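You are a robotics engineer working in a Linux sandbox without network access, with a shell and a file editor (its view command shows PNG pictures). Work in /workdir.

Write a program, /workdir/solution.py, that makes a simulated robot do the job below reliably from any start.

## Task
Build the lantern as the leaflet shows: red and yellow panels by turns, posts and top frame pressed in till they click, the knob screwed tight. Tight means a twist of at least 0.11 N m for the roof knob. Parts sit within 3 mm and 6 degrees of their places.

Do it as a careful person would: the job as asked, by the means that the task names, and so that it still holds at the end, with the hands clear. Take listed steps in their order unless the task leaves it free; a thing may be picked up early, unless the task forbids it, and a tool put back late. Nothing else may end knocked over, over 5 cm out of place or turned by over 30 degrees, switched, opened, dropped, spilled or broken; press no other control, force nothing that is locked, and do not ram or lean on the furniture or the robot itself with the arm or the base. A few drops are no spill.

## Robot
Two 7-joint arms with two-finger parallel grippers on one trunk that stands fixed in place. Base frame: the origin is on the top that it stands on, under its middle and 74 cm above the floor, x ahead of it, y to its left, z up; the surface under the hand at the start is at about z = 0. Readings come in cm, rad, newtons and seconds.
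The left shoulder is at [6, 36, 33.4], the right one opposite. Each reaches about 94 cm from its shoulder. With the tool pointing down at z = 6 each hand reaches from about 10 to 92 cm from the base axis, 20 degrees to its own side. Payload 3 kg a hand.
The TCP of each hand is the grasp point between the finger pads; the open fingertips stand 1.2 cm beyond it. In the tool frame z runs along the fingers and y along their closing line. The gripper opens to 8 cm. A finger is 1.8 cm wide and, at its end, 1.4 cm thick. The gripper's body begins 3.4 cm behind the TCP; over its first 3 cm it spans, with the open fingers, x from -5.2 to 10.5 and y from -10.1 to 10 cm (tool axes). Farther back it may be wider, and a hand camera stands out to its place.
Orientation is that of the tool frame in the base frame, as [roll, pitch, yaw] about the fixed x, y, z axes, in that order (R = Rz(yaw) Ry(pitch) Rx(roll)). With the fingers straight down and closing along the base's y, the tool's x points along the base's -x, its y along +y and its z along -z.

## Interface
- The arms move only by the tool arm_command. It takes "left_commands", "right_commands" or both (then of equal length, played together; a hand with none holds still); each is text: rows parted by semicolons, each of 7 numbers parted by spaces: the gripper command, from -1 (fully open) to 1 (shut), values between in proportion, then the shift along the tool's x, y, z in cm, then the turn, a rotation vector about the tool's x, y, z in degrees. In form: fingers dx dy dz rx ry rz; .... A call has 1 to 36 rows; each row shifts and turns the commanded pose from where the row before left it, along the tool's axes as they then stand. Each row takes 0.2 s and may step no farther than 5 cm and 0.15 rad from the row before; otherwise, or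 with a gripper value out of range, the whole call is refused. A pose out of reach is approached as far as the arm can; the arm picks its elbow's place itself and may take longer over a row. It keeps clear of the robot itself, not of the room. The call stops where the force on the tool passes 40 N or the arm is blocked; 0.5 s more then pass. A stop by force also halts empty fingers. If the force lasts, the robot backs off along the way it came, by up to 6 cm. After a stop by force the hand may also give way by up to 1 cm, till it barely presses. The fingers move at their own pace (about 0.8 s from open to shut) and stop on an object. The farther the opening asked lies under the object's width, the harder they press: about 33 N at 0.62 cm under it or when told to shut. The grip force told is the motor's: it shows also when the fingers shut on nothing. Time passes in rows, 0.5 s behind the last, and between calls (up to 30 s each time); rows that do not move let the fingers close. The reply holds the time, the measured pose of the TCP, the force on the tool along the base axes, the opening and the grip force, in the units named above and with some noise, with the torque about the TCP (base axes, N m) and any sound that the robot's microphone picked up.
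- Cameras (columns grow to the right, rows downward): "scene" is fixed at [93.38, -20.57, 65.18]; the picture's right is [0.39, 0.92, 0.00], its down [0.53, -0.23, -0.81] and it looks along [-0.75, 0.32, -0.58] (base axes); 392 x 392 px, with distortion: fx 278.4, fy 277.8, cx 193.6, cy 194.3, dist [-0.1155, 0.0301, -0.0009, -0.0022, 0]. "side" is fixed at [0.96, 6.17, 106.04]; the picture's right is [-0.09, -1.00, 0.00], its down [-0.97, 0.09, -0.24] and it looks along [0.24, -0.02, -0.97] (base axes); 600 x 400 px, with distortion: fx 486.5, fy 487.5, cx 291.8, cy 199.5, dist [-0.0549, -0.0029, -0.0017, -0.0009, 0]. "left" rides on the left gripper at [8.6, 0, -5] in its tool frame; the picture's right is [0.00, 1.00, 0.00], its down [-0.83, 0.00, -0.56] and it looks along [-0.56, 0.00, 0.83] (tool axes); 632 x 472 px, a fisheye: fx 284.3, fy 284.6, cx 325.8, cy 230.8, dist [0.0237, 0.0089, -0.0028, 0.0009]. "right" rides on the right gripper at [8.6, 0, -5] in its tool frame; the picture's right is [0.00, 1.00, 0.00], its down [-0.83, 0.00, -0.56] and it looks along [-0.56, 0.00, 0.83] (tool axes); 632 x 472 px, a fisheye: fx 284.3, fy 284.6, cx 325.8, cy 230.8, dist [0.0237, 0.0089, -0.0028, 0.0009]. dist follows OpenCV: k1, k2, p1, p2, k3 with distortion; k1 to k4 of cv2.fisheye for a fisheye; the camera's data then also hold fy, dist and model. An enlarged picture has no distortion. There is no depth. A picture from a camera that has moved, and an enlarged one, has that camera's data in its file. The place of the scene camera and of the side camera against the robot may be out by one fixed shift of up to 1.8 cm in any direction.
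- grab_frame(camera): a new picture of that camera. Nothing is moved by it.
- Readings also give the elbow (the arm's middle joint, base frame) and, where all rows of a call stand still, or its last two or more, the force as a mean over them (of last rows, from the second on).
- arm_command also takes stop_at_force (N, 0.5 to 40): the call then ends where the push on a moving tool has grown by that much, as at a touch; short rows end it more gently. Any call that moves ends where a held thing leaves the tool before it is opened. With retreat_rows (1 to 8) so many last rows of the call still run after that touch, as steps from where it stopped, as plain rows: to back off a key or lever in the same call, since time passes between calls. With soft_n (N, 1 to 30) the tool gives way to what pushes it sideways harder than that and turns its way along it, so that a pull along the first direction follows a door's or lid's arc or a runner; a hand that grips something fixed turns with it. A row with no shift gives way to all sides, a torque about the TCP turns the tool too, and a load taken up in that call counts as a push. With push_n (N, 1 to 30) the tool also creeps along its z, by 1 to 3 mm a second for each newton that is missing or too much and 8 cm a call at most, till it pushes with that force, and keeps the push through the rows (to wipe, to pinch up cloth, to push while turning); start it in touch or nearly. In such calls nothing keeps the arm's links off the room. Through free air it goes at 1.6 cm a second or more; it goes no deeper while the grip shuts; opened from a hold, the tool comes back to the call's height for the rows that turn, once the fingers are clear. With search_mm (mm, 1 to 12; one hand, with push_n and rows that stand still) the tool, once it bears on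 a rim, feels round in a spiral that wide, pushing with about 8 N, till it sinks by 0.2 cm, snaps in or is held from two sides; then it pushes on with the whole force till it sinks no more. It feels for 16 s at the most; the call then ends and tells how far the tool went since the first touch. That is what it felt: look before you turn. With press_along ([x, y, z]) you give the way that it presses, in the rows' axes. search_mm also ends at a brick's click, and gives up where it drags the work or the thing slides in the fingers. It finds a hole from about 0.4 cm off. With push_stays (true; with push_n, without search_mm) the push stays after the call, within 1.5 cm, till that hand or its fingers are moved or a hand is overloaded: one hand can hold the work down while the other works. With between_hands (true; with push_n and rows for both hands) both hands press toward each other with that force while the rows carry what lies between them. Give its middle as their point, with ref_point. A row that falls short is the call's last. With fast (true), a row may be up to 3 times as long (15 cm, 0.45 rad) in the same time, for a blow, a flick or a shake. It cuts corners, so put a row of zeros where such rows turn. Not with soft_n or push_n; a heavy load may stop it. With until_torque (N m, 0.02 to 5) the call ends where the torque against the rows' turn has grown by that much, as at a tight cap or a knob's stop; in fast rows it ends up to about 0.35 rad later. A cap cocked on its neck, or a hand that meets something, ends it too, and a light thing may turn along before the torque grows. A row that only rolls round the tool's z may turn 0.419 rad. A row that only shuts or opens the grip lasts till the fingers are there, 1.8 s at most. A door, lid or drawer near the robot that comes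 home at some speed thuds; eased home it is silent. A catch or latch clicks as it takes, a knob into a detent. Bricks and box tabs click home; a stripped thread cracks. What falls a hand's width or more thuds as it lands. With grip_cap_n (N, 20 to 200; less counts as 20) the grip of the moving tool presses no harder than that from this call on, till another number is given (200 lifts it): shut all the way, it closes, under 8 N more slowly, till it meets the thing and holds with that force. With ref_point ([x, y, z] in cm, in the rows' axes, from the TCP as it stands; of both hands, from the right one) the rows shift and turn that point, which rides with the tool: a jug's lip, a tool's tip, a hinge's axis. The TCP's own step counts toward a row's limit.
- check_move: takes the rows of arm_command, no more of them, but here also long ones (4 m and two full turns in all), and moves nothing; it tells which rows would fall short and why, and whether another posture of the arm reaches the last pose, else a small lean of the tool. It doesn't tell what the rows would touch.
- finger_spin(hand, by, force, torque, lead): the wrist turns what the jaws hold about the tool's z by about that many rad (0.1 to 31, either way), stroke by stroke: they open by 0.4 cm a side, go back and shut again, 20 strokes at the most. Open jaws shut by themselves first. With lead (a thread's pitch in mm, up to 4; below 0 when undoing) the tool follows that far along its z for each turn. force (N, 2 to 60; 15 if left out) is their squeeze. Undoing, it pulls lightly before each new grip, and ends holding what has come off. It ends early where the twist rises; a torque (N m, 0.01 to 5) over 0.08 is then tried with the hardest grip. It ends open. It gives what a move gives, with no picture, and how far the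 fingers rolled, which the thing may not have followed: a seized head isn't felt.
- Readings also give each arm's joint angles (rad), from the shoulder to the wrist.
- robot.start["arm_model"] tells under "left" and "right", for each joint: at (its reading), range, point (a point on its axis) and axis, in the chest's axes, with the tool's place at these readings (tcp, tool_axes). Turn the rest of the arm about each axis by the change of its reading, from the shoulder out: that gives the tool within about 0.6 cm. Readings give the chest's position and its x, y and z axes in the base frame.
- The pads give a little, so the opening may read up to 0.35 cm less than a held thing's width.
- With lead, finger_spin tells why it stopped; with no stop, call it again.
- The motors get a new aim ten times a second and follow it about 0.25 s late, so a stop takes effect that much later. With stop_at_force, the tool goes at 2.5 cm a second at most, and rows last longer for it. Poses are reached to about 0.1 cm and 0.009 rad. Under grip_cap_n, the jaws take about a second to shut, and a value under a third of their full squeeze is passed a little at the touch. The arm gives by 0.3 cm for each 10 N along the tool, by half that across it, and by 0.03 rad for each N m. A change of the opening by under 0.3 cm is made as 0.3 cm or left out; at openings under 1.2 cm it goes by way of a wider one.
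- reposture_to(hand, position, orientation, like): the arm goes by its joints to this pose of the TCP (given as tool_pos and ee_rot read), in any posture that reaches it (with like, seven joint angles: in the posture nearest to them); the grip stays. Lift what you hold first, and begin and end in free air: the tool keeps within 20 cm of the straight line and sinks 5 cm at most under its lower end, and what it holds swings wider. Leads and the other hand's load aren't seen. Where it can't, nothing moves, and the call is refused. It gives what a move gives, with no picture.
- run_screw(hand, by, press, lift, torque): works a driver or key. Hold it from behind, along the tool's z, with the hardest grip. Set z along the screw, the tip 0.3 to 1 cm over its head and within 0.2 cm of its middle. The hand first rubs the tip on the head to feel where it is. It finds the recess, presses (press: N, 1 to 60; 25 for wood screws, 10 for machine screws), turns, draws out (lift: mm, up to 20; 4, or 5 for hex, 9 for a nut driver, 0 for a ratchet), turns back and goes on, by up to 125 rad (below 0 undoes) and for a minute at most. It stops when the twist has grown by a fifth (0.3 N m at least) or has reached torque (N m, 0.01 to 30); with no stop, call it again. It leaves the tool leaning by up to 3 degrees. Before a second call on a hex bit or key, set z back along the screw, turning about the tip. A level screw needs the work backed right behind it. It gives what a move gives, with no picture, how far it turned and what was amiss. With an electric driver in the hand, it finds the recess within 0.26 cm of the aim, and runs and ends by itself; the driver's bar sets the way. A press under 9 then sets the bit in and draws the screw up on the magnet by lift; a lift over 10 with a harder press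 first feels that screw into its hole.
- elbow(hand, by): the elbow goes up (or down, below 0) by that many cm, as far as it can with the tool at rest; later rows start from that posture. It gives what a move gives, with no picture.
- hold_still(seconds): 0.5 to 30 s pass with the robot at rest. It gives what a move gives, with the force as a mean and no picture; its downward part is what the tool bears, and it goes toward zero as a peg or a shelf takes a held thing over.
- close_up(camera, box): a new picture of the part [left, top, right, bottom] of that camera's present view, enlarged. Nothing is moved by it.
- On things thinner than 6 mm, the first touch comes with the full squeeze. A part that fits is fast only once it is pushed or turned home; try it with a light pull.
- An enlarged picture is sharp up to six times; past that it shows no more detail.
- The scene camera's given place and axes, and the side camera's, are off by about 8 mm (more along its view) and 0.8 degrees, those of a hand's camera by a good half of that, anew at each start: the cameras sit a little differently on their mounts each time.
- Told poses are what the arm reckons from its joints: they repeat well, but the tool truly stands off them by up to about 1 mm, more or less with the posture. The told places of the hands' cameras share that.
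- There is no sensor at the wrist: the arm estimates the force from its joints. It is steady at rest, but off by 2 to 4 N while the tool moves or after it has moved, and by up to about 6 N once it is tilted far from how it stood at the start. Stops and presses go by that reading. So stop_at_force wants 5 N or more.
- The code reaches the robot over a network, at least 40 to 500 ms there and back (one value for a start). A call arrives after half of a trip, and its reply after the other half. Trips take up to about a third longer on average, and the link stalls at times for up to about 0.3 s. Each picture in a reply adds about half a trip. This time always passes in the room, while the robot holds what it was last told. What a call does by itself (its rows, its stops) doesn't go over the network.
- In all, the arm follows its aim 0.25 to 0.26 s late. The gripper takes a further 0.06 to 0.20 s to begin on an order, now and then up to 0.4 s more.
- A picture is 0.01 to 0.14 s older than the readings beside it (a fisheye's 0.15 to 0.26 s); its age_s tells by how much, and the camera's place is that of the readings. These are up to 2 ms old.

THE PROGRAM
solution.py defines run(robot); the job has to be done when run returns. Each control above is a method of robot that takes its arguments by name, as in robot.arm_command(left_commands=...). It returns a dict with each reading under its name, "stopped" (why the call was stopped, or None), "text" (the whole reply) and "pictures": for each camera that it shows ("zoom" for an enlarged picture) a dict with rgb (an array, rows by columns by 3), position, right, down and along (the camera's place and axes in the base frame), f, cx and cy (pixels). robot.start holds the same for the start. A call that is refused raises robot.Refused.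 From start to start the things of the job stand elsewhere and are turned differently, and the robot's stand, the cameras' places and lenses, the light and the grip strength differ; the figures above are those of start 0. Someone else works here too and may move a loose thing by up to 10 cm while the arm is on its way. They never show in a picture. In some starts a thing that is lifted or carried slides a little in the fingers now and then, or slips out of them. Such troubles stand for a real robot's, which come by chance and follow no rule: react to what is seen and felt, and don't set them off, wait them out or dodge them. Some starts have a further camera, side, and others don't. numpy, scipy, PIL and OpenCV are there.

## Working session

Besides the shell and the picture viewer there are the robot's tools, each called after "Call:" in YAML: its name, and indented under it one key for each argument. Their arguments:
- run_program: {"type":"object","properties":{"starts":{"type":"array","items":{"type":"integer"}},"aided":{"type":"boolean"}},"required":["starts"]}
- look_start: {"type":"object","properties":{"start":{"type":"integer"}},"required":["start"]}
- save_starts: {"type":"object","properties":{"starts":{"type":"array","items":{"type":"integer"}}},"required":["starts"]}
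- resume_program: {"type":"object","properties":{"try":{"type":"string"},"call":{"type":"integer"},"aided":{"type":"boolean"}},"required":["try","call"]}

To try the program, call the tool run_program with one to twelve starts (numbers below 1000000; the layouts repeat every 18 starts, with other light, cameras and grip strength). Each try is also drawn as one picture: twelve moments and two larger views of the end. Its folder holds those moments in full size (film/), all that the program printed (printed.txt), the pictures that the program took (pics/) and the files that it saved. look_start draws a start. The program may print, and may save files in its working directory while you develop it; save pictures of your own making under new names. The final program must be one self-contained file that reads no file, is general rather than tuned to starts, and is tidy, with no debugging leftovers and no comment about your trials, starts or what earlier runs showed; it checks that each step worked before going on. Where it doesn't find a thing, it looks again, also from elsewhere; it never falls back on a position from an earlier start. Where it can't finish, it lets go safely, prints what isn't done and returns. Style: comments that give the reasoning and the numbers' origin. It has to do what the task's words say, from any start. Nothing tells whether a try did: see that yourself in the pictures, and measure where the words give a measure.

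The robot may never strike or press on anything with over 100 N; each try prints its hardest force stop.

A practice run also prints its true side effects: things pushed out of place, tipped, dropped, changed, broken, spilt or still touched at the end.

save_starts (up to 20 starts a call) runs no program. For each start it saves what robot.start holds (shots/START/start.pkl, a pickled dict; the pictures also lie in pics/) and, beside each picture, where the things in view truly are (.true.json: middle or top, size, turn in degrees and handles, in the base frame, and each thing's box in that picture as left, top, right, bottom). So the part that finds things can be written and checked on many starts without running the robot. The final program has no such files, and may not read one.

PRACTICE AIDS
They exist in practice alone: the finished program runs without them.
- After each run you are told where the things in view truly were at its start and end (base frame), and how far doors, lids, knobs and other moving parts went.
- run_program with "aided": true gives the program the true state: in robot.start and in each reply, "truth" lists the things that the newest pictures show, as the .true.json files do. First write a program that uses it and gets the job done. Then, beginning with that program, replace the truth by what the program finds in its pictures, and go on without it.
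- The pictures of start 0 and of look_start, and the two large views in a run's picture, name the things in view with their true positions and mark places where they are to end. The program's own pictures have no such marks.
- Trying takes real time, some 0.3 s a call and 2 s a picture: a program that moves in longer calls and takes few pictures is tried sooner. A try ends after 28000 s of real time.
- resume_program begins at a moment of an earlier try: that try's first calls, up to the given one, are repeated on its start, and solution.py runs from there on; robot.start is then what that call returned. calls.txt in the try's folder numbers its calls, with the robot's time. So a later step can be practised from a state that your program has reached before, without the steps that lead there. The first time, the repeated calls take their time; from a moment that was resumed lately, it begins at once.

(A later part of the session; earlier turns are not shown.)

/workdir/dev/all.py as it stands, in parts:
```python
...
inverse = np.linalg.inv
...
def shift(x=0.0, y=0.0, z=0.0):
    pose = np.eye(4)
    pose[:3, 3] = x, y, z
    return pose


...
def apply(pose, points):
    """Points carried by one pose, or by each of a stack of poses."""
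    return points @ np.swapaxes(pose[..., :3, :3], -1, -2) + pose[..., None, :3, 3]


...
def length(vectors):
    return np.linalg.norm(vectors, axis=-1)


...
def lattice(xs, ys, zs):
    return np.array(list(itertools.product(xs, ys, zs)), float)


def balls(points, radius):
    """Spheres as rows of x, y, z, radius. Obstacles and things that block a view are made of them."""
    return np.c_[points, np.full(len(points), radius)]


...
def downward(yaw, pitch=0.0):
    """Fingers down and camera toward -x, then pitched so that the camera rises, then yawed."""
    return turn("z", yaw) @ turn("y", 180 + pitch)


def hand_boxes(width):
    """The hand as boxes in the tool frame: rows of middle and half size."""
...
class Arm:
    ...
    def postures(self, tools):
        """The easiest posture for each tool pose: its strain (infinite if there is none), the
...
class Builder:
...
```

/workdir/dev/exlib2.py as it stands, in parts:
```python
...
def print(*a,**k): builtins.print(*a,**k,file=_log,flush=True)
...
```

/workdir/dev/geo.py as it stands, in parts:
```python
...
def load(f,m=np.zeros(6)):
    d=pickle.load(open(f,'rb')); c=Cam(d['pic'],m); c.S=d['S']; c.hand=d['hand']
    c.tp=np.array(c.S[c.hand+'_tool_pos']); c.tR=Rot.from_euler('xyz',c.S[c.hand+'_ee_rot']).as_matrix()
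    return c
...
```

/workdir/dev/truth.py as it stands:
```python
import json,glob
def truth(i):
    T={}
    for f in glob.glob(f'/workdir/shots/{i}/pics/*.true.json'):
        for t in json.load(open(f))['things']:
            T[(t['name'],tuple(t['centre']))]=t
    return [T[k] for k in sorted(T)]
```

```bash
        """Measures the lantern afresh, since it stands loose and each push may shift it."""
        parts = self.seated()
        model = Lantern(parts)
        spheres = np.vstack([self.base.spheres] + [part.spheres for part in parts])
        view = self.zoom(arm, spheres[spheres[:, 2] > 12] if self.table.of(FRAME)[0] in parts else spheres)
        pose, fit = self.measure(model, self.base.pose, [view], spread(0.2, 0.08, 0.2, 1.5), held, blockers=blockers)
        if fit.share < CONFIRMED:
            whole = self.glance(arm)
            found, score = self.table.find(BASE, [whole], around(self.base.middle, 13), without=[self.base, held, *parts])
            yaw = heading(self.base.pose[:3, 0])
            self.move_lantern(shift(*found[:3, 3]) @ turn("z", yaw + wrapped(heading(found[:3, 0]) - yaw, 60)))
            return False
        self.move_lantern(pose)
        return True

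    def sight_hold(self, arm, thing, hold):
        """The held part's pose in the tool frame. The jaws centre it, but it may have slid along them."""
        tool = arm.pose
        view = self.zoom(arm, moved_balls(tool @ hold, thing.kind.spheres))
        fits = []
        for sigma in (np.r_[0.12, 0.06, 0.1, np.radians([0.4, 1.2, 1.5])], np.r_[0.5, 0.06, 0.6, np.radians([0.4, 6, 4])]):
            fit = fit_edges(thing.kind, [view], lambda step, view: inverse(view.pose) @ tool @ nudged(np.eye(4), step) @ hold, sigma)
            fits.append((fit.share, nudged(np.eye(4), fit.step) @ hold))
            overlay(thing.kind, tool @ hold, tool @ fits[-1][1], fit, [view], sigma, NO_BALLS, "hold")  #DEV
            if fit.share > 0.8:
                break
        tight, wide = fits[0], fits[-1]
        return wide[1] if wide[0] > max(tight[0] + 0.08, CONFIRMED) else tight[1]

    # ---- handling

    def pick(self, thing, way):
        """Takes the thing up; returns the way with the hold that came about."""
        arm, kind = way.arm, thing.kind
        arm.fingers = -1.0
        self.planner.go(arm, raised(way.tool, LOOK_HEIGHT))
        arm.rest()
        view = self.zoom(arm, thing.spheres, 1.0)
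        if thing.racked:
            pose, fit = self.measure(Upper(kind, 1.7), thing.pose, [view], spread(0.35, 0.05, 0.8, 1), thing)
        else:
            pose, fit = self.measure(kind, thing.pose, [view], spread(0.25, 0.05, 0.5, 2), thing)
        if fit.share < CONFIRMED:
            raise Setback(f"the {kind.name} isn't where it was")
        tool = pose @ inverse(thing.pose) @ way.tool
        thing.pose = pose
        if thing.racked:
            self.table.remember_stand(thing)
        arm.fingers = 1 - way.opening / 4
        arm.follow([raised(tool, LOOK_HEIGHT), raised(tool, 4.5)], stop_at_force=12)
        arm.settle(raised(tool, 4.5), 0.08)
        arm.follow([tool], stop_at_force=12)
        if length(arm.pose[:3, 3] - tool[:3, 3]) > 0.35:
            raise Setback(f"the hand met something on its way to the {kind.name}")
        arm.settle(tool, 0.08)
        off = (inverse(arm.pose) @ tool)[:3, 3] * [1, 0, 1]
        arm.set_width(0)
        note("gripped", kind.name, arm.width, off)  #DEV
        if not max(0.12, way.width - 0.45) < arm.width < way.width + 0.5:
            arm.set_width(way.opening)
            raise Setback(f"the {kind.name} wasn't caught")
        self.held, thing.racked = (arm, thing), False
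        return way._replace(hold=shift(*off) @ way.hold)

    def check_hold(self, way):
        """Raises a setback if the part has slipped out. It is then sought under the hand."""
        if way.arm.width < 0.5 * way.width:
            thing, self.held = self.held[1], None
            where = apply(way.arm.pose @ way.hold, thing.kind.spheres[:, :3]).mean(0) * [1, 1, 0]
            thing.pose = shift(*where) @ shift(*-apply(thing.kind.rests[-1], thing.kind.spheres[:, :3]).mean(0) * [1, 1, 0]) @ thing.kind.rests[-1]
            raise Setback(f"the {thing.kind.name} slipped out")

    def carry(self, thing, way, goal):
        try:
            self.planner.travel(way.arm, goal, thing, way.hold)
        finally:
            self.check_hold(way)

    def aim(self, thing, way):
        """Hovers over the goal and measures both the part and the lantern; returns the way corrected."""
        arm, kind = way.arm, thing.kind
        for _ in range(3):
            hover = raised(way.goal, kind.fitting.hover) @ inverse(way.hold)
            if way.seat is not None and kind in (FRAME, ROOF):
                # These hide the lantern under them, so it is sighted past their side.
                sides = np.array([raised(hover @ shift(0, side * 14), 2) for side in (-1, 1)])
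                hover = sides[np.argmin(self.planner.costs(arm, sides, way.width, self.planner.obstacles(thing))
                                        + 0.02 * length(sides[:, :3, 3] - arm.shoulder))]
            if length(arm.pose[:2, 3] - hover[:2, 3]) < 1.5 and length(step_between(arm.pose, hover)[3:]) < 0.15:
                arm.follow([hover])
            else:
                self.carry(thing, way, hover)
            arm.rest()
            self.check_hold(way)
            way = way._replace(hold=self.sight_hold(arm, thing, way.hold))
            if way.seat is None:
                return way
            there = self.sight_lantern(arm, thing, moved_balls(arm.pose @ way.hold, kind.spheres))
            way = way._replace(goal=self.base.pose @ way.seat)
            if there:
                return way
        raise Setback("the lantern can't be made out")

    def lower(self, thing, way, dither):
        """Lowers the part by feel and presses it home; returns how far it stays above its goal."""
        arm, fitting = way.arm, thing.kind.fitting
        tool = shift(*dither) @ way.goal @ inverse(way.hold)
        depth = fitting.depth if way.seat is not None else 1.6 * (thing.kind in self.table.stands)

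        def above():
            self.check_hold(way)
            return arm.pose[2, 3] - tool[2, 3]

        if length(arm.pose[:2, 3] - tool[:2, 3]) > 1.5:
            arm.follow([raised(tool, arm.pose[2, 3] - tool[2, 3])])
        if fitting.hover > depth + 3:
            arm.settle(raised(tool, fitting.hover - 0.5), 0.05)
        if not arm.follow([raised(tool, depth + 0.5)], stop_at_force=8):
            arm.settle(raised(tool, depth + 0.5))
            note(" settled", step_between(arm.pose, raised(tool, depth + 0.5)))  #DEV
            arm.follow([raised(tool, -0.8)], stop_at_force=8)
        note(" touch", above(), arm.reading("contact_force"))  #DEV
        if way.seat is not None and fitting.clicks and above() < depth - 0.35:
            arm.follow([raised(arm.pose, -above() - 1.5)], stop_at_force=fitting.force)
            arm.rest()
            note(" pressed", above(), arm.reading("contact_force"), self.link.clicks)  #DEV
        return above()

    def put(self, thing, way, seats):
        """Brings the held part to its goal and lets go."""
        arm, kind, clicks = way.arm, thing.kind, self.link.clicks
        for dither in [np.zeros(3), np.zeros(3), *circle(0.13, 0, 4, 45)]:
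            way = self.aim(thing, way)
            tool = way.goal @ inverse(way.hold)
            if not np.isfinite(self.planner.costs(arm, tool[None], way.width + 0.4, self.planner.obstacles(thing))[0]):
                way = self.aim(thing, self.planner.choose_again(thing, way, seats) or way)
            short = self.lower(thing, way, dither)
            if short < 0.3 and (way.seat is None or not kind.fitting.clicks or self.link.clicks > clicks):
                break
        else:
            raise Setback(f"the {kind.name} doesn't go in")
        if kind is KNOB and way.seat is not None:
            self.screw(arm, way)
        self.let_go(way)
        thing.pose, thing.seat = way.goal, way.seat
        if way.seat is None:
            thing.racked = thing.known = kind in self.table.stands and way.goal[2, 2] > 0.9
            thing.set_down += 1

    def let_go(self, way):
        way.arm.set_width(min(OPEN, max(1.4, way.width + 2 * FINGER_ROOM)))
        self.held = None
        way.arm.follow([raised(way.arm.pose, 3)], stop_at_force=12)
        way.arm.fingers = -1.0 if way.width > 2 else way.arm.fingers
        way.arm.follow([raised(way.arm.pose, LOOK_HEIGHT - 3)])

    def verify(self, thing, arm):
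        """Looks whether the part has stayed in its seat."""
        arm.rest()
        view = self.zoom(arm, thing.spheres)
        pose, fit = self.measure(thing.kind, thing.pose, [view], spread(0.15, 0.25, 1.5, 1), thing)

    def screw(self, arm, way):
        centre = way.goal[:3, 3]
        for _ in range(6):
            reply = self.link.call("finger_spin", hand=arm.name, by=10, force=20, torque=0.16, lead=1)
            note(" spin", arm.pose[:3, 3] - centre, reply["text"].splitlines()[-3:], arm.reading("wrist_torque"))  #DEV
            arm.fingers = 1 - arm.width / 4
            upright = shift(*centre[:2], arm.pose[2, 3]) @ downward(heading(-arm.pose[:3, 0]))
            if reply["stopped"]:
                break
            arm.settle(upright, 0.06)
        else:
            raise Setback("the knob doesn't get tight")

    def install(self, kind, seats):
        """Puts one more part of this kind into one of the seats."""
        for _ in range(8):
            loose = [thing for thing in self.table.of(kind) if thing.seat is None]
            # Taking the farthest first frees the racks' far places for those that need a new grip.
            thing = max(loose, key=lambda thing: (not thing.racked or thing.set_down > 0, thing.pose[0, 3]))
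            free = [seat for seat in seats if all(length(seat[:3, 3] - other.seat[:3, 3]) > 1
                                                  for other in self.table.of(kind) if other.seat is not None)]
            note("=====", kind.name, describe(thing.pose), self.link.readings["clock"])  #DEV
            try:
                if not thing.known:
                    self.locate(thing)
                way = self.pick(thing, self.planner.choose(thing, free))
                self.put(thing, way, free)
                if thing.seat is not None:
                    self.verify(thing, way.arm)
                    return
            except Setback as setback:
                print(f"{setback}; trying again")
                note("SETBACK", setback)  #DEV
                thing.known = False
                if self.held:
                    raise Unfinished(str(setback))
        raise Unfinished(f"the {kind.name} couldn't be put in")

    def build(self):
        for attempt in range(3):
            try:
                self.survey()
                break
            except Setback as setback:
                print(f"{setback}; looking again")
        for kind, seats in STEPS:
            for _ in seats:
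                self.install(kind, seats)
        self.planner.use(None)


def run(robot):
    builder = Builder(robot)
    try:
        builder.build()
        print("The lantern is built.")
    except Unfinished as reason:
        print(f"Not finished: {reason}.")
E
cat > src/0_dev.txt <<'E'

import pickle as _pickle, time as _time
_LOG = open("log.txt", "w"); _T0 = _time.time(); _N = [0]; _FITS = []
np.set_printoptions(precision=3, suppress=True, linewidth=200)
def note(*a):
    print("%4.0f" % (_time.time() - _T0), *[round(float(v), 3) if isinstance(v, (float, np.floating)) else v for v in a], file=_LOG, flush=True)
def describe(p):
    t = angle_between(p[:3, 2], UP)
    if t > 80 and p[2, 2] < 0.1 and abs(np.linalg.det(p[:3, :3])) > 0:
        return "(%.2f %.2f %.2f t%.1f h%.0f y%.0f)" % (*p[:3, 3], 180 - t, heading(-p[:3, 2]), heading(np.cross(p[:3, 1], UP)))
    return "(%.2f %.2f %.2f T%.1f y%.1f)" % (*p[:3, 3], t, heading(p[:3, 0]))
def overlay(kind, prior, pose, fit, views, sigma, spheres, tag=""):
    _N[0] += 1
    note("  fit#%d" % _N[0], kind.name, tag, describe(pose), "step", fit.step[:3].round(2), np.degrees(fit.step[3:]).round(1), "share %.2f n%d" % (fit.share, fit.count), "dbt", fit.doubt[:3].round(2))
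    ims = []
    for v in views:
        im = v.picture["rgb"].copy()
        e = kind.outline(apply(inverse(pose), v.eye[None])[0]); P = apply(pose, e.points)
        for p, h in zip(v.project(P), hidden(v.eye, P, np.vstack([spheres, v.blockers]))):
            if abs(p).max() < 3000: cv2.circle(im, tuple(int(a) for a in p * 16), 14, (255, 0, 255) if h else (0, 255, 0), -1, cv2.LINE_AA, 4)
        ims.append(im)
    cv2.imwrite("fit%03d.jpg" % _N[0], np.hstack(ims)[..., ::-1], [cv2.IMWRITE_JPEG_QUALITY, 85])
    _FITS.append(dict(n=_N[0], kind=kind.name, tag=tag, prior=prior, pose=pose, sigma=sigma, spheres=spheres.astype(np.float32),
                      parts=[(k.name, s) for k, s in getattr(kind, "parts", [])],
                      views=[dict(number=v.number, pose=v.pose, told=v.told, blockers=v.blockers.astype(np.float32), truth=v.truth, tool=v.tool, meta={k: x for k, x in v.picture.items() if k != "rgb"}) for v in views]))
    _pickle.dump(_FITS[-1], open("fit%03d.pkl" % _N[0], "wb"))
    t = views[-1].truth
    if t and kind.name != "lantern":
        m = apply(pose, np.array([[0, 0, {"post": 6.05, "candle": 3.5, "candle holder": 1.4, "base": 1.2, "roof": 2.3, "knob": 1.9, "top frame": 3.4}.get(kind.name, 5.5)]]))[0]
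        b = min(t, key=lambda o: length(np.array(o["centre"]) - m))
        note("      truth", b["name"], "err", (m - b["centre"]).round(2), "tilt", b["tilt"], "yaw", b["yaw"])
E
cat > dev/build.py <<'E'
import glob,sys
dev=len(sys.argv)<2 or sys.argv[1]!='final'
parts=[open(f).read() for f in sorted(glob.glob('/workdir/src/*.py'))]
if dev: parts.insert(1,open('/workdir/src/0_dev.txt').read())
s='\n'.join(p.strip('\n')+'\n\n' for p in parts).rstrip('\n')+'\n'
if not dev: s=''.join(l for l in s.splitlines(True) if '#DEV' not in l)
if len(sys.argv)>1 and sys.argv[1].endswith('.py'): s+=open(sys.argv[1]).read()
open('/workdir/solution.py','w').write(s); compile(s,'solution.py','exec'); print(len(s.splitlines()),'lines')
E
python3 - <<'E'
s=open('/workdir/src/5_arm.py').read()
s=s.replace('''    def set_width(self, width):''','''    def reposture(self, pose):
        try:
            self.link.call("reposture_to", hand=self.name, position=[float(v) for v in pose[:3, 3]],
                           orientation=[float(v) for v in Rotation.from_matrix(pose[:3, :3]).as_euler("xyz")])
        except self.link.robot.Refused:
            pass        # the caller sees that the arm hasn't arrived

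    def rest(self):
        """A picture is up to 0.26 s older than its readings, so the arm must have come to rest."""
        self.link.call("hold_still", seconds=0.5)

    def set_width(self, width):''')
s=s.replace('''        view.blockers = np.vstack([moved_balls''','''        self.link.pictures = getattr(self.link, "pictures", 0) + 1; view.number, view.truth, view.tool = self.link.pictures, reply.get("truth"), self.pose  #DEV
        view.blockers = np.vstack([moved_balls''')
s=s.replace('''        self.readings.update(reply)
''','''        self.readings.update(reply)
        self.count = getattr(self, "count", 0) + 1  #DEV
        if control != "check_move" and (reply["stopped"] or "heard" in reply["text"] or "reach" in reply["text"]): note("   !", self.count, control, [r[:110] for r in reply["text"].splitlines() if r.startswith(("stopped", "heard")) or "reach" in r])  #DEV
''')
open('/workdir/src/5_arm.py','w').write(s)
s=open('/workdir/src/3_kinds.py').read()
s+='''

class Upper(Kind):
    """A part whose foot is hidden up to some height."""

    def __init__(self, kind, height):
        self.kind, self.height, self.name, self.signed = kind, height, kind.name, kind.signed

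    def outline(self, eye):
        whole = self.kind.outline(eye)
        return chosen(whole, whole.points[:, 2] > self.height)
'''
open('/workdir/src/3_kinds.py','w').write(s)
s=open('/workdir/src/4_finding.py').read()
s=s.replace("self.stands = {POST: list(sockets), RED: list(slots), YELLOW: list(slots)}\n",'''slots = list(slots)
        self.stands = {POST: list(sockets), RED: slots, YELLOW: slots}

    def remember_stand(self, thing):
        """A part measured in its rack shows exactly where that socket or slot is."""
        stands = self.stands[thing.kind]
        mouth = apply(thing.pose, 1.5 * UP[None])[0]
        nearest = np.argmin([length(stand[:3, 3] - mouth) for stand in stands])
        stands[nearest] = shift(*mouth[:2], thing.pose[2, 3]) @ turn("z", heading(thing.pose[:3, 0]))
''')
open('/workdir/src/4_finding.py','w').write(s)
s=open('/workdir/dev/t1.py').read()
s=s[:s.index("exec(compile")]+"""import os
_p=[open(f).read() for f in sorted(glob.glob('/workdir/src/*.py'))]; _p.insert(1,open('/workdir/src/0_dev.txt').read().replace('open("log.txt", "w")','sys.stdout'))
open('/workdir/dev/all.py','w').write(''.join(_p)); exec(compile(''.join(_p),'/workdir/dev/all.py','exec'))
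"""+s[s.index("np.set_printoptions"):]
open('/workdir/dev/t1.py','w').write(s)
E
python3 dev/build.py
cat > dev/t8.py <<'E'
exec(open('/workdir/dev/t1.py').read())
# planner dry run with a fake robot
W=pickle.load(open('/workdir/dev/worlds.pkl','rb')); TR=pickle.load(open('/workdir/dev/truth.pkl','rb'))
K={k.name:k for k in (TRAY,LEAFLET,BASE,HOLDER,CANDLE,POST,RED,YELLOW,FRAME,ROOF,KNOB)}
class R: 
    start=pickle.load(open('/workdir/shots/0/start.pkl','rb'))
Arm.reaches=lambda s,p:True
Planner.use=lambda s,a:None
_note=note
def note(*a):
    if a[0]=='WAY': _note(*a)
for l in map(int,sys.argv[1:]):
    b=Builder(R()); tb=b.table; tb.things=[Thing(K[n],p,K[n] in (POST,RED,YELLOW)) for n,p in W[l]]
    tb.of(CANDLE)[0].pose=tpose(TR[l]['battery candle'][0])
    sl=[t.pose for t in tb.of(RED)+tb.of(YELLOW)]; tb.stands={POST:[t.pose for t in tb.of(POST)],RED:sl,YELLOW:sl}
    print('LAYOUT',l)
    for kind,seats in STEPS:
        for _ in seats:
          for rep in range(4):
            loose=[t for t in tb.of(kind) if t.seat is None]; th=max(loose,key=lambda t:(not t.racked or t.set_down>0,t.pose[0,3]))
            free=[s for s in seats if all(length(s[:3,3]-o.seat[:3,3])>1 for o in tb.of(kind) if o.seat is not None)]
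            print('%-8s'%kind.name[:8],end='')
            try: w=b.planner.choose(th,free)
            except Setback as e: print('FAIL',e,describe(th.pose)); th.seat=free[0]; th.pose=tb.of(BASE)[0].pose@free[0]; break
            th.pose,th.seat=w.goal,w.seat; th.set_down+=1; th.racked=w.seat is None and kind in tb.stands
            if kind is KNOB and w.goal[2,2]>.8: th.pose=shift(*w.goal[:2,3],tb.floor(w.goal[None,:3,3])[0])
            if w.seat is not None: break
E
python3 dev/t8.py 17 2>&1 | tail -40
```

```text
1750 lines
LAYOUT 17
candle h   2 WAY 2.0 left (42.54 37.56 3.10 t0.0 h101 y-79) -> (27.85 -5.45 4.30 t0.0 h172 y-8) True 4.5
candle     3 WAY 6.9 left (0.20 11.60 4.70 t0.0 h65 y-115) -> (27.85 -5.45 6.20 t0.0 h-173 y7) True 3.6
post       6 WAY 0.7 right (38.44 -41.17 10.60 t20.0 h-15 y-15) -> (22.32 -3.12 11.30 t20.0 h52 y52) True 1.2
post       8 WAY 1.1 left (34.24 -41.15 10.60 t10.0 h135 y135) -> (27.10 0.51 11.30 t10.0 h-38 y-38) True 1.2
post       9 WAY 1.0 left (30.04 -41.14 10.60 t10.0 h165 y165) -> (32.63 -1.82 11.30 t10.0 h127 y127) True 1.2
post      10 WAY 1.9 left (25.84 -41.12 10.60 t10.0 h15 y-165) -> (23.07 -9.07 11.30 t10.0 h97 y-83) True 1.2
post      11 WAY 3.5 left (21.64 -41.11 10.60 t30.0 h15 y-165) -> (33.38 -7.78 11.30 t30.0 h97 y-83) True 1.2
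post    FAIL no way to take the post (17.44 -41.09 0.60 T0.0 y89.8)
red pane  11 WAY 0.6 right (36.23 30.47 10.30 t0.0 h-89 y91) -> (29.87 -0.66 10.90 t0.0 h157 y-23) True 0.3
red pane  11 WAY 10.2 right (23.64 30.33 10.90 t10.0 h1 y-179) -> (36.23 30.47 10.90 t10.0 h-179 y1) False 4.4
red pane  11 WAY 1.2 right (36.23 30.47 10.90 t10.0 h-89 y91) -> (30.99 -9.59 11.50 t10.0 h37 y-143) True 0.3
red paneFAIL no way to take the red panel (19.44 30.29 0.60 T0.0 y90.6)
yellow p  12 WAY 0.4 right (40.43 30.51 10.30 t0.0 h-89 y91) -> (33.00 -4.80 10.90 t0.0 h-83 y97) True 0.3
yellow p  12 WAY 1.0 right (32.03 30.42 10.30 t0.0 h-89 y91) -> (24.71 -1.31 10.90 t0.0 h-143 y37) True 0.3
yellow p  12 WAY 4.7 right (27.84 30.38 10.30 t0.0 h-89 y91) -> (25.83 -10.23 10.90 t0.0 h157 y-23) True 0.3
top fram  13 WAY 0.5 right (34.89 16.01 4.30 t10.0 h-134 y-134) -> (27.85 -5.45 16.10 t10.0 h52 y52) True 2.2
roof      13 WAY 0.3 left (31.25 -25.72 5.35 t0.0 h167 y-13) -> (27.85 -5.45 18.35 t0.0 h172 y-8) True 3.0
knob      14 WAY 14.8 right (17.96 -29.25 2.93 t60.0 h28 y28) -> (28.91 23.47 2.50 t30.0 h-30 y150) False 2.55
knob      16 WAY 0.6 right (28.00 24.00 2.05 t0.0 h-60 y120) -> (27.85 -5.45 20.29 t0.0 h22 y-158) True 2.55
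```

```bash
cd /workdir && wc -l src/*; ls runs | tr '\n' ' '; for d in runs/00[67]*; do echo $d; sed -n '/^def run/,$p' $d/solution.py; done | head -70
```

```text
   31 src/0_dev.txt
  121 src/1_geometry.py
  234 src/2_vision.py
  255 src/3_kinds.py
  198 src/4_finding.py
  246 src/5_arm.py
  255 src/6_planner.py
  405 src/7_job.py
 1745 total
002_start0 003_start0 004_start16 005_start16 006_start9 007_start4 008_start18 008_start19 008_start20 008_start21 008_start22 008_start23 008_start24 008_start25 008_start26 009_start27 009_start28 009_start29 009_start30 009_start31 009_start32 009_start33 009_start34 009_start35 010_start16 011_start16 012_start16 013_start16 014_start16 015_start16 016_start16 017_start16 018_start16 019_start16 runs/006_start9
def run(robot):
    x=X(robot); seen={}
    x.go('left',[40,40,30],down(-60)); x.go('right',[40,-36,30],down(60))
    for h,P,sg in (('right',[17.5,-31.5,10.6],1),('right',[17.5,-41.5,10.6],1),('left',[19.4,40.5,10.8],-1),('left',[23.6,40.5,10.8],-1),('right',[18.7,-35.2,1.4],1)):
        x.width(h,3)
        for cam in ('up','low'):
            t0=time.time()
            print(h,P,'camera',cam,'cols lean -90..90')
            for tilt in (15,30,45,60,80):
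                line=''
                for phi in (-90,-60,-30,0,30,60,90):
                    yaw=phi if cam=='up' else phi+180*sg
                    R=down(yaw,tilt if cam=='up' else -tilt)
                    t=x.chk(h,[([38,P[1],26],down((yaw+60*sg)/2,0)),([36,P[1],24],down(yaw,0)),([34,P[1],22],R),(np.array(P)+[0,0,4],R),(P,R)])
                    line+=code(t); seen[code(t)]=t
                print(tilt,line)
            print(time.time()-t0)
    for k,v in seen.items(): print(k,v)
runs/007_start4
def run(robot):
    x=X(robot); h='left'
    x.go('right',[42,-25,32],down(0)); x.width('right',2)
    x.go('left',[42,8,30],down(-90,-45)); x.snap('left','h0',[42,-25,42],130)
    x.go('right',[42,-25,32],down(90)); x.snap('left','h1',[42,-25,42],130)
    x.go('right',[42,-36,32],down(30))
    x.go('left',[42,25,30],down(-45,0)); x.go('left',[42,40,25],down(0,0)); x.grip(h,1)
    for yaw,tilt,roll in ((0,0,0),(0,45,0),(0,60,0),(0,80,0),(0,-30,0),(0,-45,0)):
        x.go(h,[42 if tilt>=0 else 50,40,12],down(yaw,tilt,roll))
        p=x.aim[h][0].copy(); p[2]=0
        print('TILT',tilt); x.go(h,p,x.aim[h][1],stop_at_force=6)
        x.rest(h); x.rel(h,[0,0,6])
    x.go(h,[42,40,25],down(0,0))
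```

```bash
cd /workdir && cat > dev/t9.py <<'E'
exec(open('/workdir/dev/t1.py').read())
import re
class R: start=pickle.load(open('/workdir/shots/0/start.pkl','rb'))
b=Builder(R()); A={a.name:a for a in b.arms}
rows=[]
for ln in open('/workdir/dev/probe1.txt'):
    m=re.match(r'(left|right) (\[.*\]) camera (\w+)',ln)
    if m: h,P,cam=m[1],eval(m[2]),m[3]; continue
    m=re.match(r'(15|30|45|60|80) ((?:\S\S ){7})',ln)
    if m:
        for phi,c in zip((-90,-60,-30,0,30,60,90),m[2].split()):
            T=shift(*P)@downward(phi+(0 if cam=='up' else 180),int(m[1])*(1 if cam=='up' else -1))
            rows.append((h,P,cam,int(m[1]),phi,c,T))
AX=balls(lattice([6],[-36,36],np.arange(0,34,1)),0)
def bg(T,idx):
    mid,half=hand_boxes(3); loc=apply(inverse(T),AX[:,:3])
    return min(length(np.maximum(abs(loc-mid[i])-half[i],0)).min() for i in idx)
for h,P,cam,tilt,phi,c,T in rows:
    st,roll,links=A[h].postures(T[None])
    g=[bg(T,[0,1]),bg(T,[2]),bg(T,[3,4]),bg(T,[5]),cdist(links[0],AX[:,:3]).min()]
    if (c=='OK' and (min(g)<16.5 or st[0]>2.5)) or (c!='OK' and c[1]=='-' and min(g)>13 and st[0]<9): print(c,h[0],P,cam,tilt,phi,'strain %.1f'%st[0],np.round(g,1))
E
python3 dev/t9.py | sort | cut -c1-100
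```

```text
OK l [19.4, 40.5, 10.8] low 45 -30 strain 2.8 [10.6 12.6 18.  14.9 20.1]
OK l [19.4, 40.5, 10.8] low 45 0 strain 2.1 [14.6 13.2 19.9 17.6 21.9]
OK l [19.4, 40.5, 10.8] low 45 30 strain 2.1 [15.1 13.4 20.1 18.  21.4]
OK l [19.4, 40.5, 10.8] low 45 60 strain 2.6 [11.8 12.7 18.6 15.6 19.7]
OK l [19.4, 40.5, 10.8] low 60 -30 strain 1.2 [11.5 13.9 18.5 17.2 23.3]
OK l [19.4, 40.5, 10.8] low 60 0 strain 0.8 [15.5 15.  20.4 20.1 23.8]
OK l [19.4, 40.5, 10.8] low 60 30 strain 0.7 [15.9 15.2 20.7 20.6 23.7]
OK l [19.4, 40.5, 10.8] low 60 60 strain 1.1 [12.7 14.2 19.1 18.  22.8]
OK l [19.4, 40.5, 10.8] low 80 -30 strain 0.3 [12.4 15.7 17.5 19.7 25.6]
OK l [19.4, 40.5, 10.8] low 80 0 strain 0.1 [16.5 17.2 19.3 22.8 27.1]
OK l [19.4, 40.5, 10.8] low 80 60 strain 0.2 [13.7 16.1 18.  20.6 26. ]
OK l [19.4, 40.5, 10.8] up 30 30 strain inf [14.1 18.1  6.7 15.2 15.7]
OK l [19.4, 40.5, 10.8] up 45 0 strain 2.1 [14.6 18.4  9.2 17.6 21.8]
OK l [19.4, 40.5, 10.8] up 45 30 strain 2.0 [15.1 18.7  9.3 18.  21.7]
OK l [19.4, 40.5, 10.8] up 45 60 strain 2.5 [11.8 17.2  9.8 15.6 20.8]
OK l [19.4, 40.5, 10.8] up 60 -30 strain 1.2 [11.5 16.9 11.9 17.2 23.2]
OK l [19.4, 40.5, 10.8] up 60 0 strain 0.8 [15.5 18.7 12.1 20.1 23.8]
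OK l [19.4, 40.5, 10.8] up 60 30 strain 0.7 [15.9 18.9 12.2 20.6 23.9]
OK l [19.4, 40.5, 10.8] up 60 60 strain 1.1 [12.7 17.4 11.9 18.  23.6]
OK l [19.4, 40.5, 10.8] up 80 -30 strain 0.3 [12.4 16.7 14.9 19.7 25.7]
OK l [19.4, 40.5, 10.8] up 80 0 strain 0.1 [16.5 18.4 16.1 22.8 27.1]
OK l [19.4, 40.5, 10.8] up 80 30 strain 0.1 [16.9 18.7 16.3 23.2 27.3]
OK l [19.4, 40.5, 10.8] up 80 60 strain 0.2 [13.7 17.2 15.2 20.6 26.1]
OK l [23.6, 40.5, 10.8] low 30 0 strain 2.6 [17.8 15.6 23.  18.9 20.4]
OK l [23.6, 40.5, 10.8] low 30 30 strain 2.8 [17.7 15.6 23.  18.8 20.3]
OK l [23.6, 40.5, 10.8] low 30 60 strain 3.4 [13.2 15.4 21.3 16.5 18.8]
OK l [23.6, 40.5, 10.8] low 45 -30 strain 1.5 [14.4 16.7 22.2 19.1 22.6]
OK l [23.6, 40.5, 10.8] low 45 -60 strain 3.0 [ 9.5 16.4 19.5 15.9 19.6]
OK l [23.6, 40.5, 10.8] low 45 60 strain 1.6 [14.2 16.6 22.1 18.9 22.4]
OK l [23.6, 40.5, 10.8] low 45 90 strain 3.1 [ 9.4 16.4 19.3 15.8 19.3]
OK l [23.6, 40.5, 10.8] low 60 -30 strain 0.5 [15.3 18.  22.7 21.4 24.8]
OK l [23.6, 40.5, 10.8] low 60 -60 strain 1.5 [10.1 17.  19.8 17.5 22.6]
OK l [23.6, 40.5, 10.8] low 60 60 strain 0.5 [15.1 18.  22.6 21.2 24.6]
OK l [23.6, 40.5, 10.8] low 60 90 strain 1.5 [ 9.9 16.9 19.7 17.3 22.8]
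OK l [23.6, 40.5, 10.8] low 80 -30 strain 0.2 [16.2 19.8 21.7 23.9 28.1]
OK l [23.6, 40.5, 10.8] low 80 -60 strain 0.4 [10.8 17.9 19.2 19.4 25.4]
OK l [23.6, 40.5, 10.8] low 80 60 strain 0.2 [16.  19.8 21.6 23.7 27.7]
OK l [23.6, 40.5, 10.8] low 80 90 strain 0.5 [10.6 17.8 19.  19.2 25.2]
OK l [23.6, 40.5, 10.8] up 30 0 strain 2.6 [17.8 22.  10.7 18.9 20.3]
OK l [23.6, 40.5, 10.8] up 30 30 strain 2.7 [17.7 22.  10.7 18.8 20.4]
OK l [23.6, 40.5, 10.8] up 30 60 strain 3.4 [13.2 20.4 12.7 16.5 18.9]
OK l [23.6, 40.5, 10.8] up 45 -30 strain 1.5 [14.4 20.9 14.  19.1 22.5]
OK l [23.6, 40.5, 10.8] up 45 -60 strain 3.0 [ 9.5 18.5 16.  15.9 19.5]
OK l [23.6, 40.5, 10.8] up 45 0 strain 1.0 [18.8 22.6 13.3 21.8 23.4]
OK l [23.6, 40.5, 10.8] up 45 30 strain 1.0 [18.7 22.5 13.3 21.7 23.4]
OK l [23.6, 40.5, 10.8] up 45 60 strain 1.6 [14.2 20.8 14.  18.9 22.5]
OK l [23.6, 40.5, 10.8] up 45 90 strain 3.1 [ 9.4 18.4 16.1 15.8 19.4]
OK l [23.6, 40.5, 10.8] up 60 -30 strain 0.5 [15.3 21.1 15.9 21.4 24.7]
OK l [23.6, 40.5, 10.8] up 60 -60 strain 1.5 [10.1 18.7 16.3 17.5 23. ]
OK l [23.6, 40.5, 10.8] up 60 0 strain 0.2 [19.7 22.8 16.2 24.3 25.7]
OK l [23.6, 40.5, 10.8] up 60 30 strain 0.2 [19.6 22.8 16.2 24.2 25.7]
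OK l [23.6, 40.5, 10.8] up 60 60 strain 0.5 [15.1 21.  15.9 21.2 24.7]
OK l [23.6, 40.5, 10.8] up 60 90 strain 1.5 [ 9.9 18.5 16.4 17.3 22.4]
OK l [23.6, 40.5, 10.8] up 80 -30 strain 0.2 [16.2 20.9 19.1 23.9 27.8]
OK l [23.6, 40.5, 10.8] up 80 -60 strain 0.4 [10.8 18.6 17.6 19.4 25.3]
OK l [23.6, 40.5, 10.8] up 80 60 strain 0.2 [16.  20.9 19.  23.7 27.7]
OK l [23.6, 40.5, 10.8] up 80 90 strain 0.5 [10.6 18.4 17.5 19.2 25.2]
OK r [17.5, -31.5, 10.6] low 45 30 strain 2.6 [13.4 11.7 18.4 16.4 20.6]
OK r [17.5, -31.5, 10.6] low 60 30 strain 1.1 [14.3 13.5 19.  18.9 23.5]
OK r [17.5, -31.5, 10.6] low 80 0 strain 0.2 [14.6 15.3 17.4 20.9 26.1]
OK r [17.5, -31.5, 10.6] low 80 30 strain 0.1 [15.3 15.7 17.8 21.6 26.4]
OK r [17.5, -31.5, 10.6] up 45 30 strain 2.6 [13.4 17.   7.6 16.4 20.5]
OK r [17.5, -31.5, 10.6] up 60 30 strain 1.1 [14.3 17.3 10.5 18.9 23.4]
OK r [17.5, -31.5, 10.6] up 80 0 strain 0.2 [14.6 16.6 14.2 20.9 26. ]
OK r [17.5, -31.5, 10.6] up 80 30 strain 0.1 [15.3 17.  14.6 21.6 26.3]
OK r [17.5, -41.5, 10.6] low 45 -30 strain 2.5 [13.9 12.2 18.9 16.9 20.8]
OK r [17.5, -41.5, 10.6] low 45 -60 strain 3.0 [11.7 11.4 17.7 15.  18.8]
OK r [17.5, -41.5, 10.6] low 45 0 strain 2.6 [12.7 11.7 18.2 15.7 20.8]
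OK r [17.5, -41.5, 10.6] low 60 -30 strain 1.0 [14.8 14.  19.5 19.4 23.4]
OK r [17.5, -41.5, 10.6] low 60 -60 strain 1.3 [12.6 13.  18.2 17.5 22.4]
OK r [17.5, -41.5, 10.6] low 60 0 strain 1.1 [13.6 13.4 18.7 18.3 23.5]
OK r [17.5, -41.5, 10.6] low 80 -30 strain 0.1 [15.8 16.2 18.3 22.1 26.6]
OK r [17.5, -41.5, 10.6] low 80 -60 strain 0.2 [13.6 15.1 17.1 20.1 25.8]
OK r [17.5, -41.5, 10.6] low 80 0 strain 0.2 [14.6 15.5 17.6 20.9 26.1]
OK r [17.5, -41.5, 10.6] up 45 -30 strain 2.4 [13.9 17.5  8.1 16.9 20.8]
OK r [17.5, -41.5, 10.6] up 45 -60 strain 2.8 [11.7 16.3  8.2 15.  20.3]
OK r [17.5, -41.5, 10.6] up 45 0 strain 2.6 [12.7 16.7  7.9 15.7 20.7]
OK r [17.5, -41.5, 10.6] up 60 -30 strain 1.0 [14.8 17.8 11.  19.4 23.4]
OK r [17.5, -41.5, 10.6] up 60 -60 strain 1.2 [12.6 16.5 10.5 17.5 23.3]
OK r [17.5, -41.5, 10.6] up 60 0 strain 1.1 [13.6 17.  10.6 18.3 23.4]
OK r [17.5, -41.5, 10.6] up 80 -30 strain 0.1 [15.8 17.5 15.1 22.1 26.6]
OK r [17.5, -41.5, 10.6] up 80 -60 strain 0.2 [13.6 16.3 14.1 20.1 25.8]
OK r [17.5, -41.5, 10.6] up 80 0 strain 0.2 [14.6 16.8 14.5 20.9 26.1]
OK r [18.7, -35.2, 1.4] low 45 -30 strain 2.0 [11.8 11.4 17.7 15.  20.5]
OK r [18.7, -35.2, 1.4] low 45 0 strain 1.7 [13.9 12.2 18.9 16.9 21.8]
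OK r [18.7, -35.2, 1.4] low 45 30 strain 1.8 [12.6 11.6 18.1 15.6 21.6]
OK r [18.7, -35.2, 1.4] low 60 -30 strain 0.7 [12.7 13.  18.2 17.5 24.3]
OK r [18.7, -35.2, 1.4] low 60 0 strain 0.5 [14.8 14.  19.5 19.4 24.4]
OK r [18.7, -35.2, 1.4] low 60 30 strain 0.6 [13.5 13.3 18.7 18.2 24.3]
OK r [18.7, -35.2, 1.4] low 80 -30 strain 0.3 [13.7 15.1 17.9 20.2 28.2]
OK r [18.7, -35.2, 1.4] low 80 0 strain 0.2 [15.8 16.2 19.1 22.1 29. ]
OK r [18.7, -35.2, 1.4] low 80 30 strain 0.3 [14.5 15.4 18.3 20.8 28.5]
OK r [18.7, -35.2, 1.4] up 60 0 strain 0.5 [14.8 17.8 11.  19.4 24.4]
OK r [18.7, -35.2, 1.4] up 60 30 strain 0.6 [13.5 16.9 10.6 18.2 24.3]
OK r [18.7, -35.2, 1.4] up 80 -30 strain 0.3 [13.7 16.3 14.2 20.2 28.2]
OK r [18.7, -35.2, 1.4] up 80 0 strain 0.2 [15.8 17.5 15.1 22.1 29. ]
OK r [18.7, -35.2, 1.4] up 80 30 strain 0.3 [14.5 16.7 14.4 20.8 28.5]
b- l [23.6, 40.5, 10.8] low 30 -30 strain 3.3 [13.5 15.4 21.4 16.6 18.9]
b- r [17.5, -31.5, 10.6] low 60 0 strain 1.2 [13.6 13.1 18.5 18.2 22.5]
```

```bash
cd /workdir; ls; wc -l src/*; cat src/0_dev.txt; cat src/1_geometry*; cat dev/build.py
```

```text
dev
pics
runs
shots
solution.py
src
start0
view
   31 src/0_dev.txt
  121 src/1_geometry.py
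  234 src/2_vision.py
  255 src/3_kinds.py
  198 src/4_finding.py
  246 src/5_arm.py
  255 src/6_planner.py
  405 src/7_job.py
 1745 total

import pickle as _pickle, time as _time
_LOG = open("log.txt", "w"); _T0 = _time.time(); _N = [0]; _FITS = []
np.set_printoptions(precision=3, suppress=True, linewidth=200)
def note(*a):
    print("%4.0f" % (_time.time() - _T0), *[round(float(v), 3) if isinstance(v, (float, np.floating)) else v for v in a], file=_LOG, flush=True)
def describe(p):
    t = angle_between(p[:3, 2], UP)
    if t > 80 and p[2, 2] < 0.1 and abs(np.linalg.det(p[:3, :3])) > 0:
        return "(%.2f %.2f %.2f t%.1f h%.0f y%.0f)" % (*p[:3, 3], 180 - t, heading(-p[:3, 2]), heading(np.cross(p[:3, 1], UP)))
    return "(%.2f %.2f %.2f T%.1f y%.1f)" % (*p[:3, 3], t, heading(p[:3, 0]))
def overlay(kind, prior, pose, fit, views, sigma, spheres, tag=""):
    _N[0] += 1
    note("  fit#%d" % _N[0], kind.name, tag, describe(pose), "step", fit.step[:3].round(2), np.degrees(fit.step[3:]).round(1), "share %.2f n%d" % (fit.share, fit.count), "dbt", fit.doubt[:3].round(2))
    ims = []
    for v in views:
        im = v.picture["rgb"].copy()
        e = kind.outline(apply(inverse(pose), v.eye[None])[0]); P = apply(pose, e.points)
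        for p, h in zip(v.project(P), hidden(v.eye, P, np.vstack([spheres, v.blockers]))):
            if abs(p).max() < 3000: cv2.circle(im, tuple(int(a) for a in p * 16), 14, (255, 0, 255) if h else (0, 255, 0), -1, cv2.LINE_AA, 4)
        ims.append(im)
    cv2.imwrite("fit%03d.jpg" % _N[0], np.hstack(ims)[..., ::-1], [cv2.IMWRITE_JPEG_QUALITY, 85])
    _FITS.append(dict(n=_N[0], kind=kind.name, tag=tag, prior=prior, pose=pose, sigma=sigma, spheres=spheres.astype(np.float32),
                      parts=[(k.name, s) for k, s in getattr(kind, "parts", [])],
                      views=[dict(number=v.number, pose=v.pose, told=v.told, blockers=v.blockers.astype(np.float32), truth=v.truth, tool=v.tool, meta={k: x for k, x in v.picture.items() if k != "rgb"}) for v in views]))
    _pickle.dump(_FITS[-1], open("fit%03d.pkl" % _N[0], "wb"))
    t = views[-1].truth
    if t and kind.name != "lantern":
        m = apply(pose, np.array([[0, 0, {"post": 6.05, "candle": 3.5, "candle holder": 1.4, "base": 1.2, "roof": 2.3, "knob": 1.9, "top frame": 3.4}.get(kind.name, 5.5)]]))[0]
        b = min(t, key=lambda o: length(np.array(o["centre"]) - m))
        note("      truth", b["name"], "err", (m - b["centre"]).round(2), "tilt", b["tilt"], "yaw", b["yaw"])
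"""Builds the hexagonal lantern in the leaflet's order.

    holder, candle, six posts, three red panels, three yellow panels, top frame, roof, knob

Every part goes through the same cycle: find it, measure it from close by, choose an arm and a grip
that suit both the pick and the place, measure it again in the fingers, lower it by feel and check
that it sits. A part that no single grip can bring home is first set down where a better grip is
possible. All seeing is done with the two hand cameras, which are calibrated on the lantern's base.

Lengths are in cm, angles in degrees unless said otherwise, and poses are 4 x 4 matrices.
"""
import heapq
import itertools
from collections import namedtuple

import cv2
import numpy as np
from scipy.optimize import least_squares
from scipy.spatial.distance import cdist
from scipy.spatial.transform import Rotation

RANDOM = np.random.default_rng(0)
UP = np.array([0.0, 0.0, 1.0])
inverse = np.linalg.inv


# ------------------------------------------------------------------------------------------------
# Poses
# ------------------------------------------------------------------------------------------------

def shift(x=0.0, y=0.0, z=0.0):
    pose = np.eye(4)
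    pose[:3, 3] = x, y, z
    return pose


def turn(axis, degrees):
    """A turn about the axis "x", "y" or "z"."""
    i, j = {"x": (1, 2), "y": (2, 0), "z": (0, 1)}[axis]
    cos, sin = np.cos(np.radians(degrees)), np.sin(np.radians(degrees))
    pose = np.eye(4)
    pose[i, i], pose[i, j], pose[j, i], pose[j, j] = cos, -sin, sin, cos
    return pose


def apply(pose, points):
    """Points carried by one pose, or by each of a stack of poses."""
    return points @ np.swapaxes(pose[..., :3, :3], -1, -2) + pose[..., None, :3, 3]


def nudged(pose, step):
    """The pose shifted by step[:3] and turned about its own origin by step[3:] (rad), both in the
    outer frame's axes. A stack of steps gives a stack of poses."""
    step = np.asarray(step, float)
    out = np.broadcast_to(pose, step.shape[:-1] + (4, 4)).copy()
    out[..., :3, :3] = Rotation.from_rotvec(step[..., 3:]).as_matrix() @ pose[:3, :3]
    out[..., :3, 3] += step[..., :3]
    return out


def step_between(start, end):
    """The step with which `nudged` turns one pose into the other."""
    rotation = Rotation.from_matrix(end[:3, :3] @ start[:3, :3].T)
    return np.r_[end[:3, 3] - start[:3, 3], rotation.as_rotvec()]


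def subdivided(poses, distance, degrees):
    """The poses with so many put in between that no step is longer than the limits."""
    out = [poses[0]]
    for start, end in zip(poses, poses[1:]):
        step = step_between(start, end)
        count = 1 + int(max(length(step[:3]) / distance, np.degrees(length(step[3:])) / degrees))
        out += list(nudged(start, np.outer(np.arange(1, count + 1) / count, step)))
    return np.array(out)


def spread(across, up, tilt, yaw):
    """Standard deviations of a step: horizontal and vertical in cm, tilt and yaw in degrees."""
    return np.r_[across, across, up, np.radians([tilt, tilt, yaw])]


def length(vectors):
    return np.linalg.norm(vectors, axis=-1)


def unit(vectors):
    return vectors / (length(vectors)[..., None] + 1e-12)


def angle_between(a, b):
    return np.degrees(np.arccos(np.clip(unit(a) @ unit(b), -1, 1)))


def heading(vector):
    return np.degrees(np.arctan2(vector[1], vector[0]))


def wrapped(degrees, period=360):
    return (degrees + period / 2) % period - period / 2


def circle(radius, height, count, phase=0.0):
    angles = np.radians(phase + np.arange(count) * 360 / count)
    return np.c_[radius * np.cos(angles), radius * np.sin(angles), np.full(count, float(height))]


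def lattice(xs, ys, zs):
    return np.array(list(itertools.product(xs, ys, zs)), float)


def balls(points, radius):
    """Spheres as rows of x, y, z, radius. Obstacles and things that block a view are made of them."""
    return np.c_[points, np.full(len(points), radius)]


def moved_balls(pose, spheres):
    return np.c_[apply(pose, spheres[:, :3]), spheres[:, 3]]


NO_BALLS = np.zeros((0, 4))

import glob,sys
dev=len(sys.argv)<2 or sys.argv[1]!='final'
parts=[open(f).read() for f in sorted(glob.glob('/workdir/src/*.py'))]
if dev: parts.insert(1,open('/workdir/src/0_dev.txt').read())
s='\n'.join(p.strip('\n')+'\n\n' for p in parts).rstrip('\n')+'\n'
if not dev: s=''.join(l for l in s.splitlines(True) if '#DEV' not in l)
if len(sys.argv)>1 and sys.argv[1].endswith('.py'): s+=open(sys.argv[1]).read()
open('/workdir/solution.py','w').write(s); compile(s,'solution.py','exec'); print(len(s.splitlines()),'lines')
```

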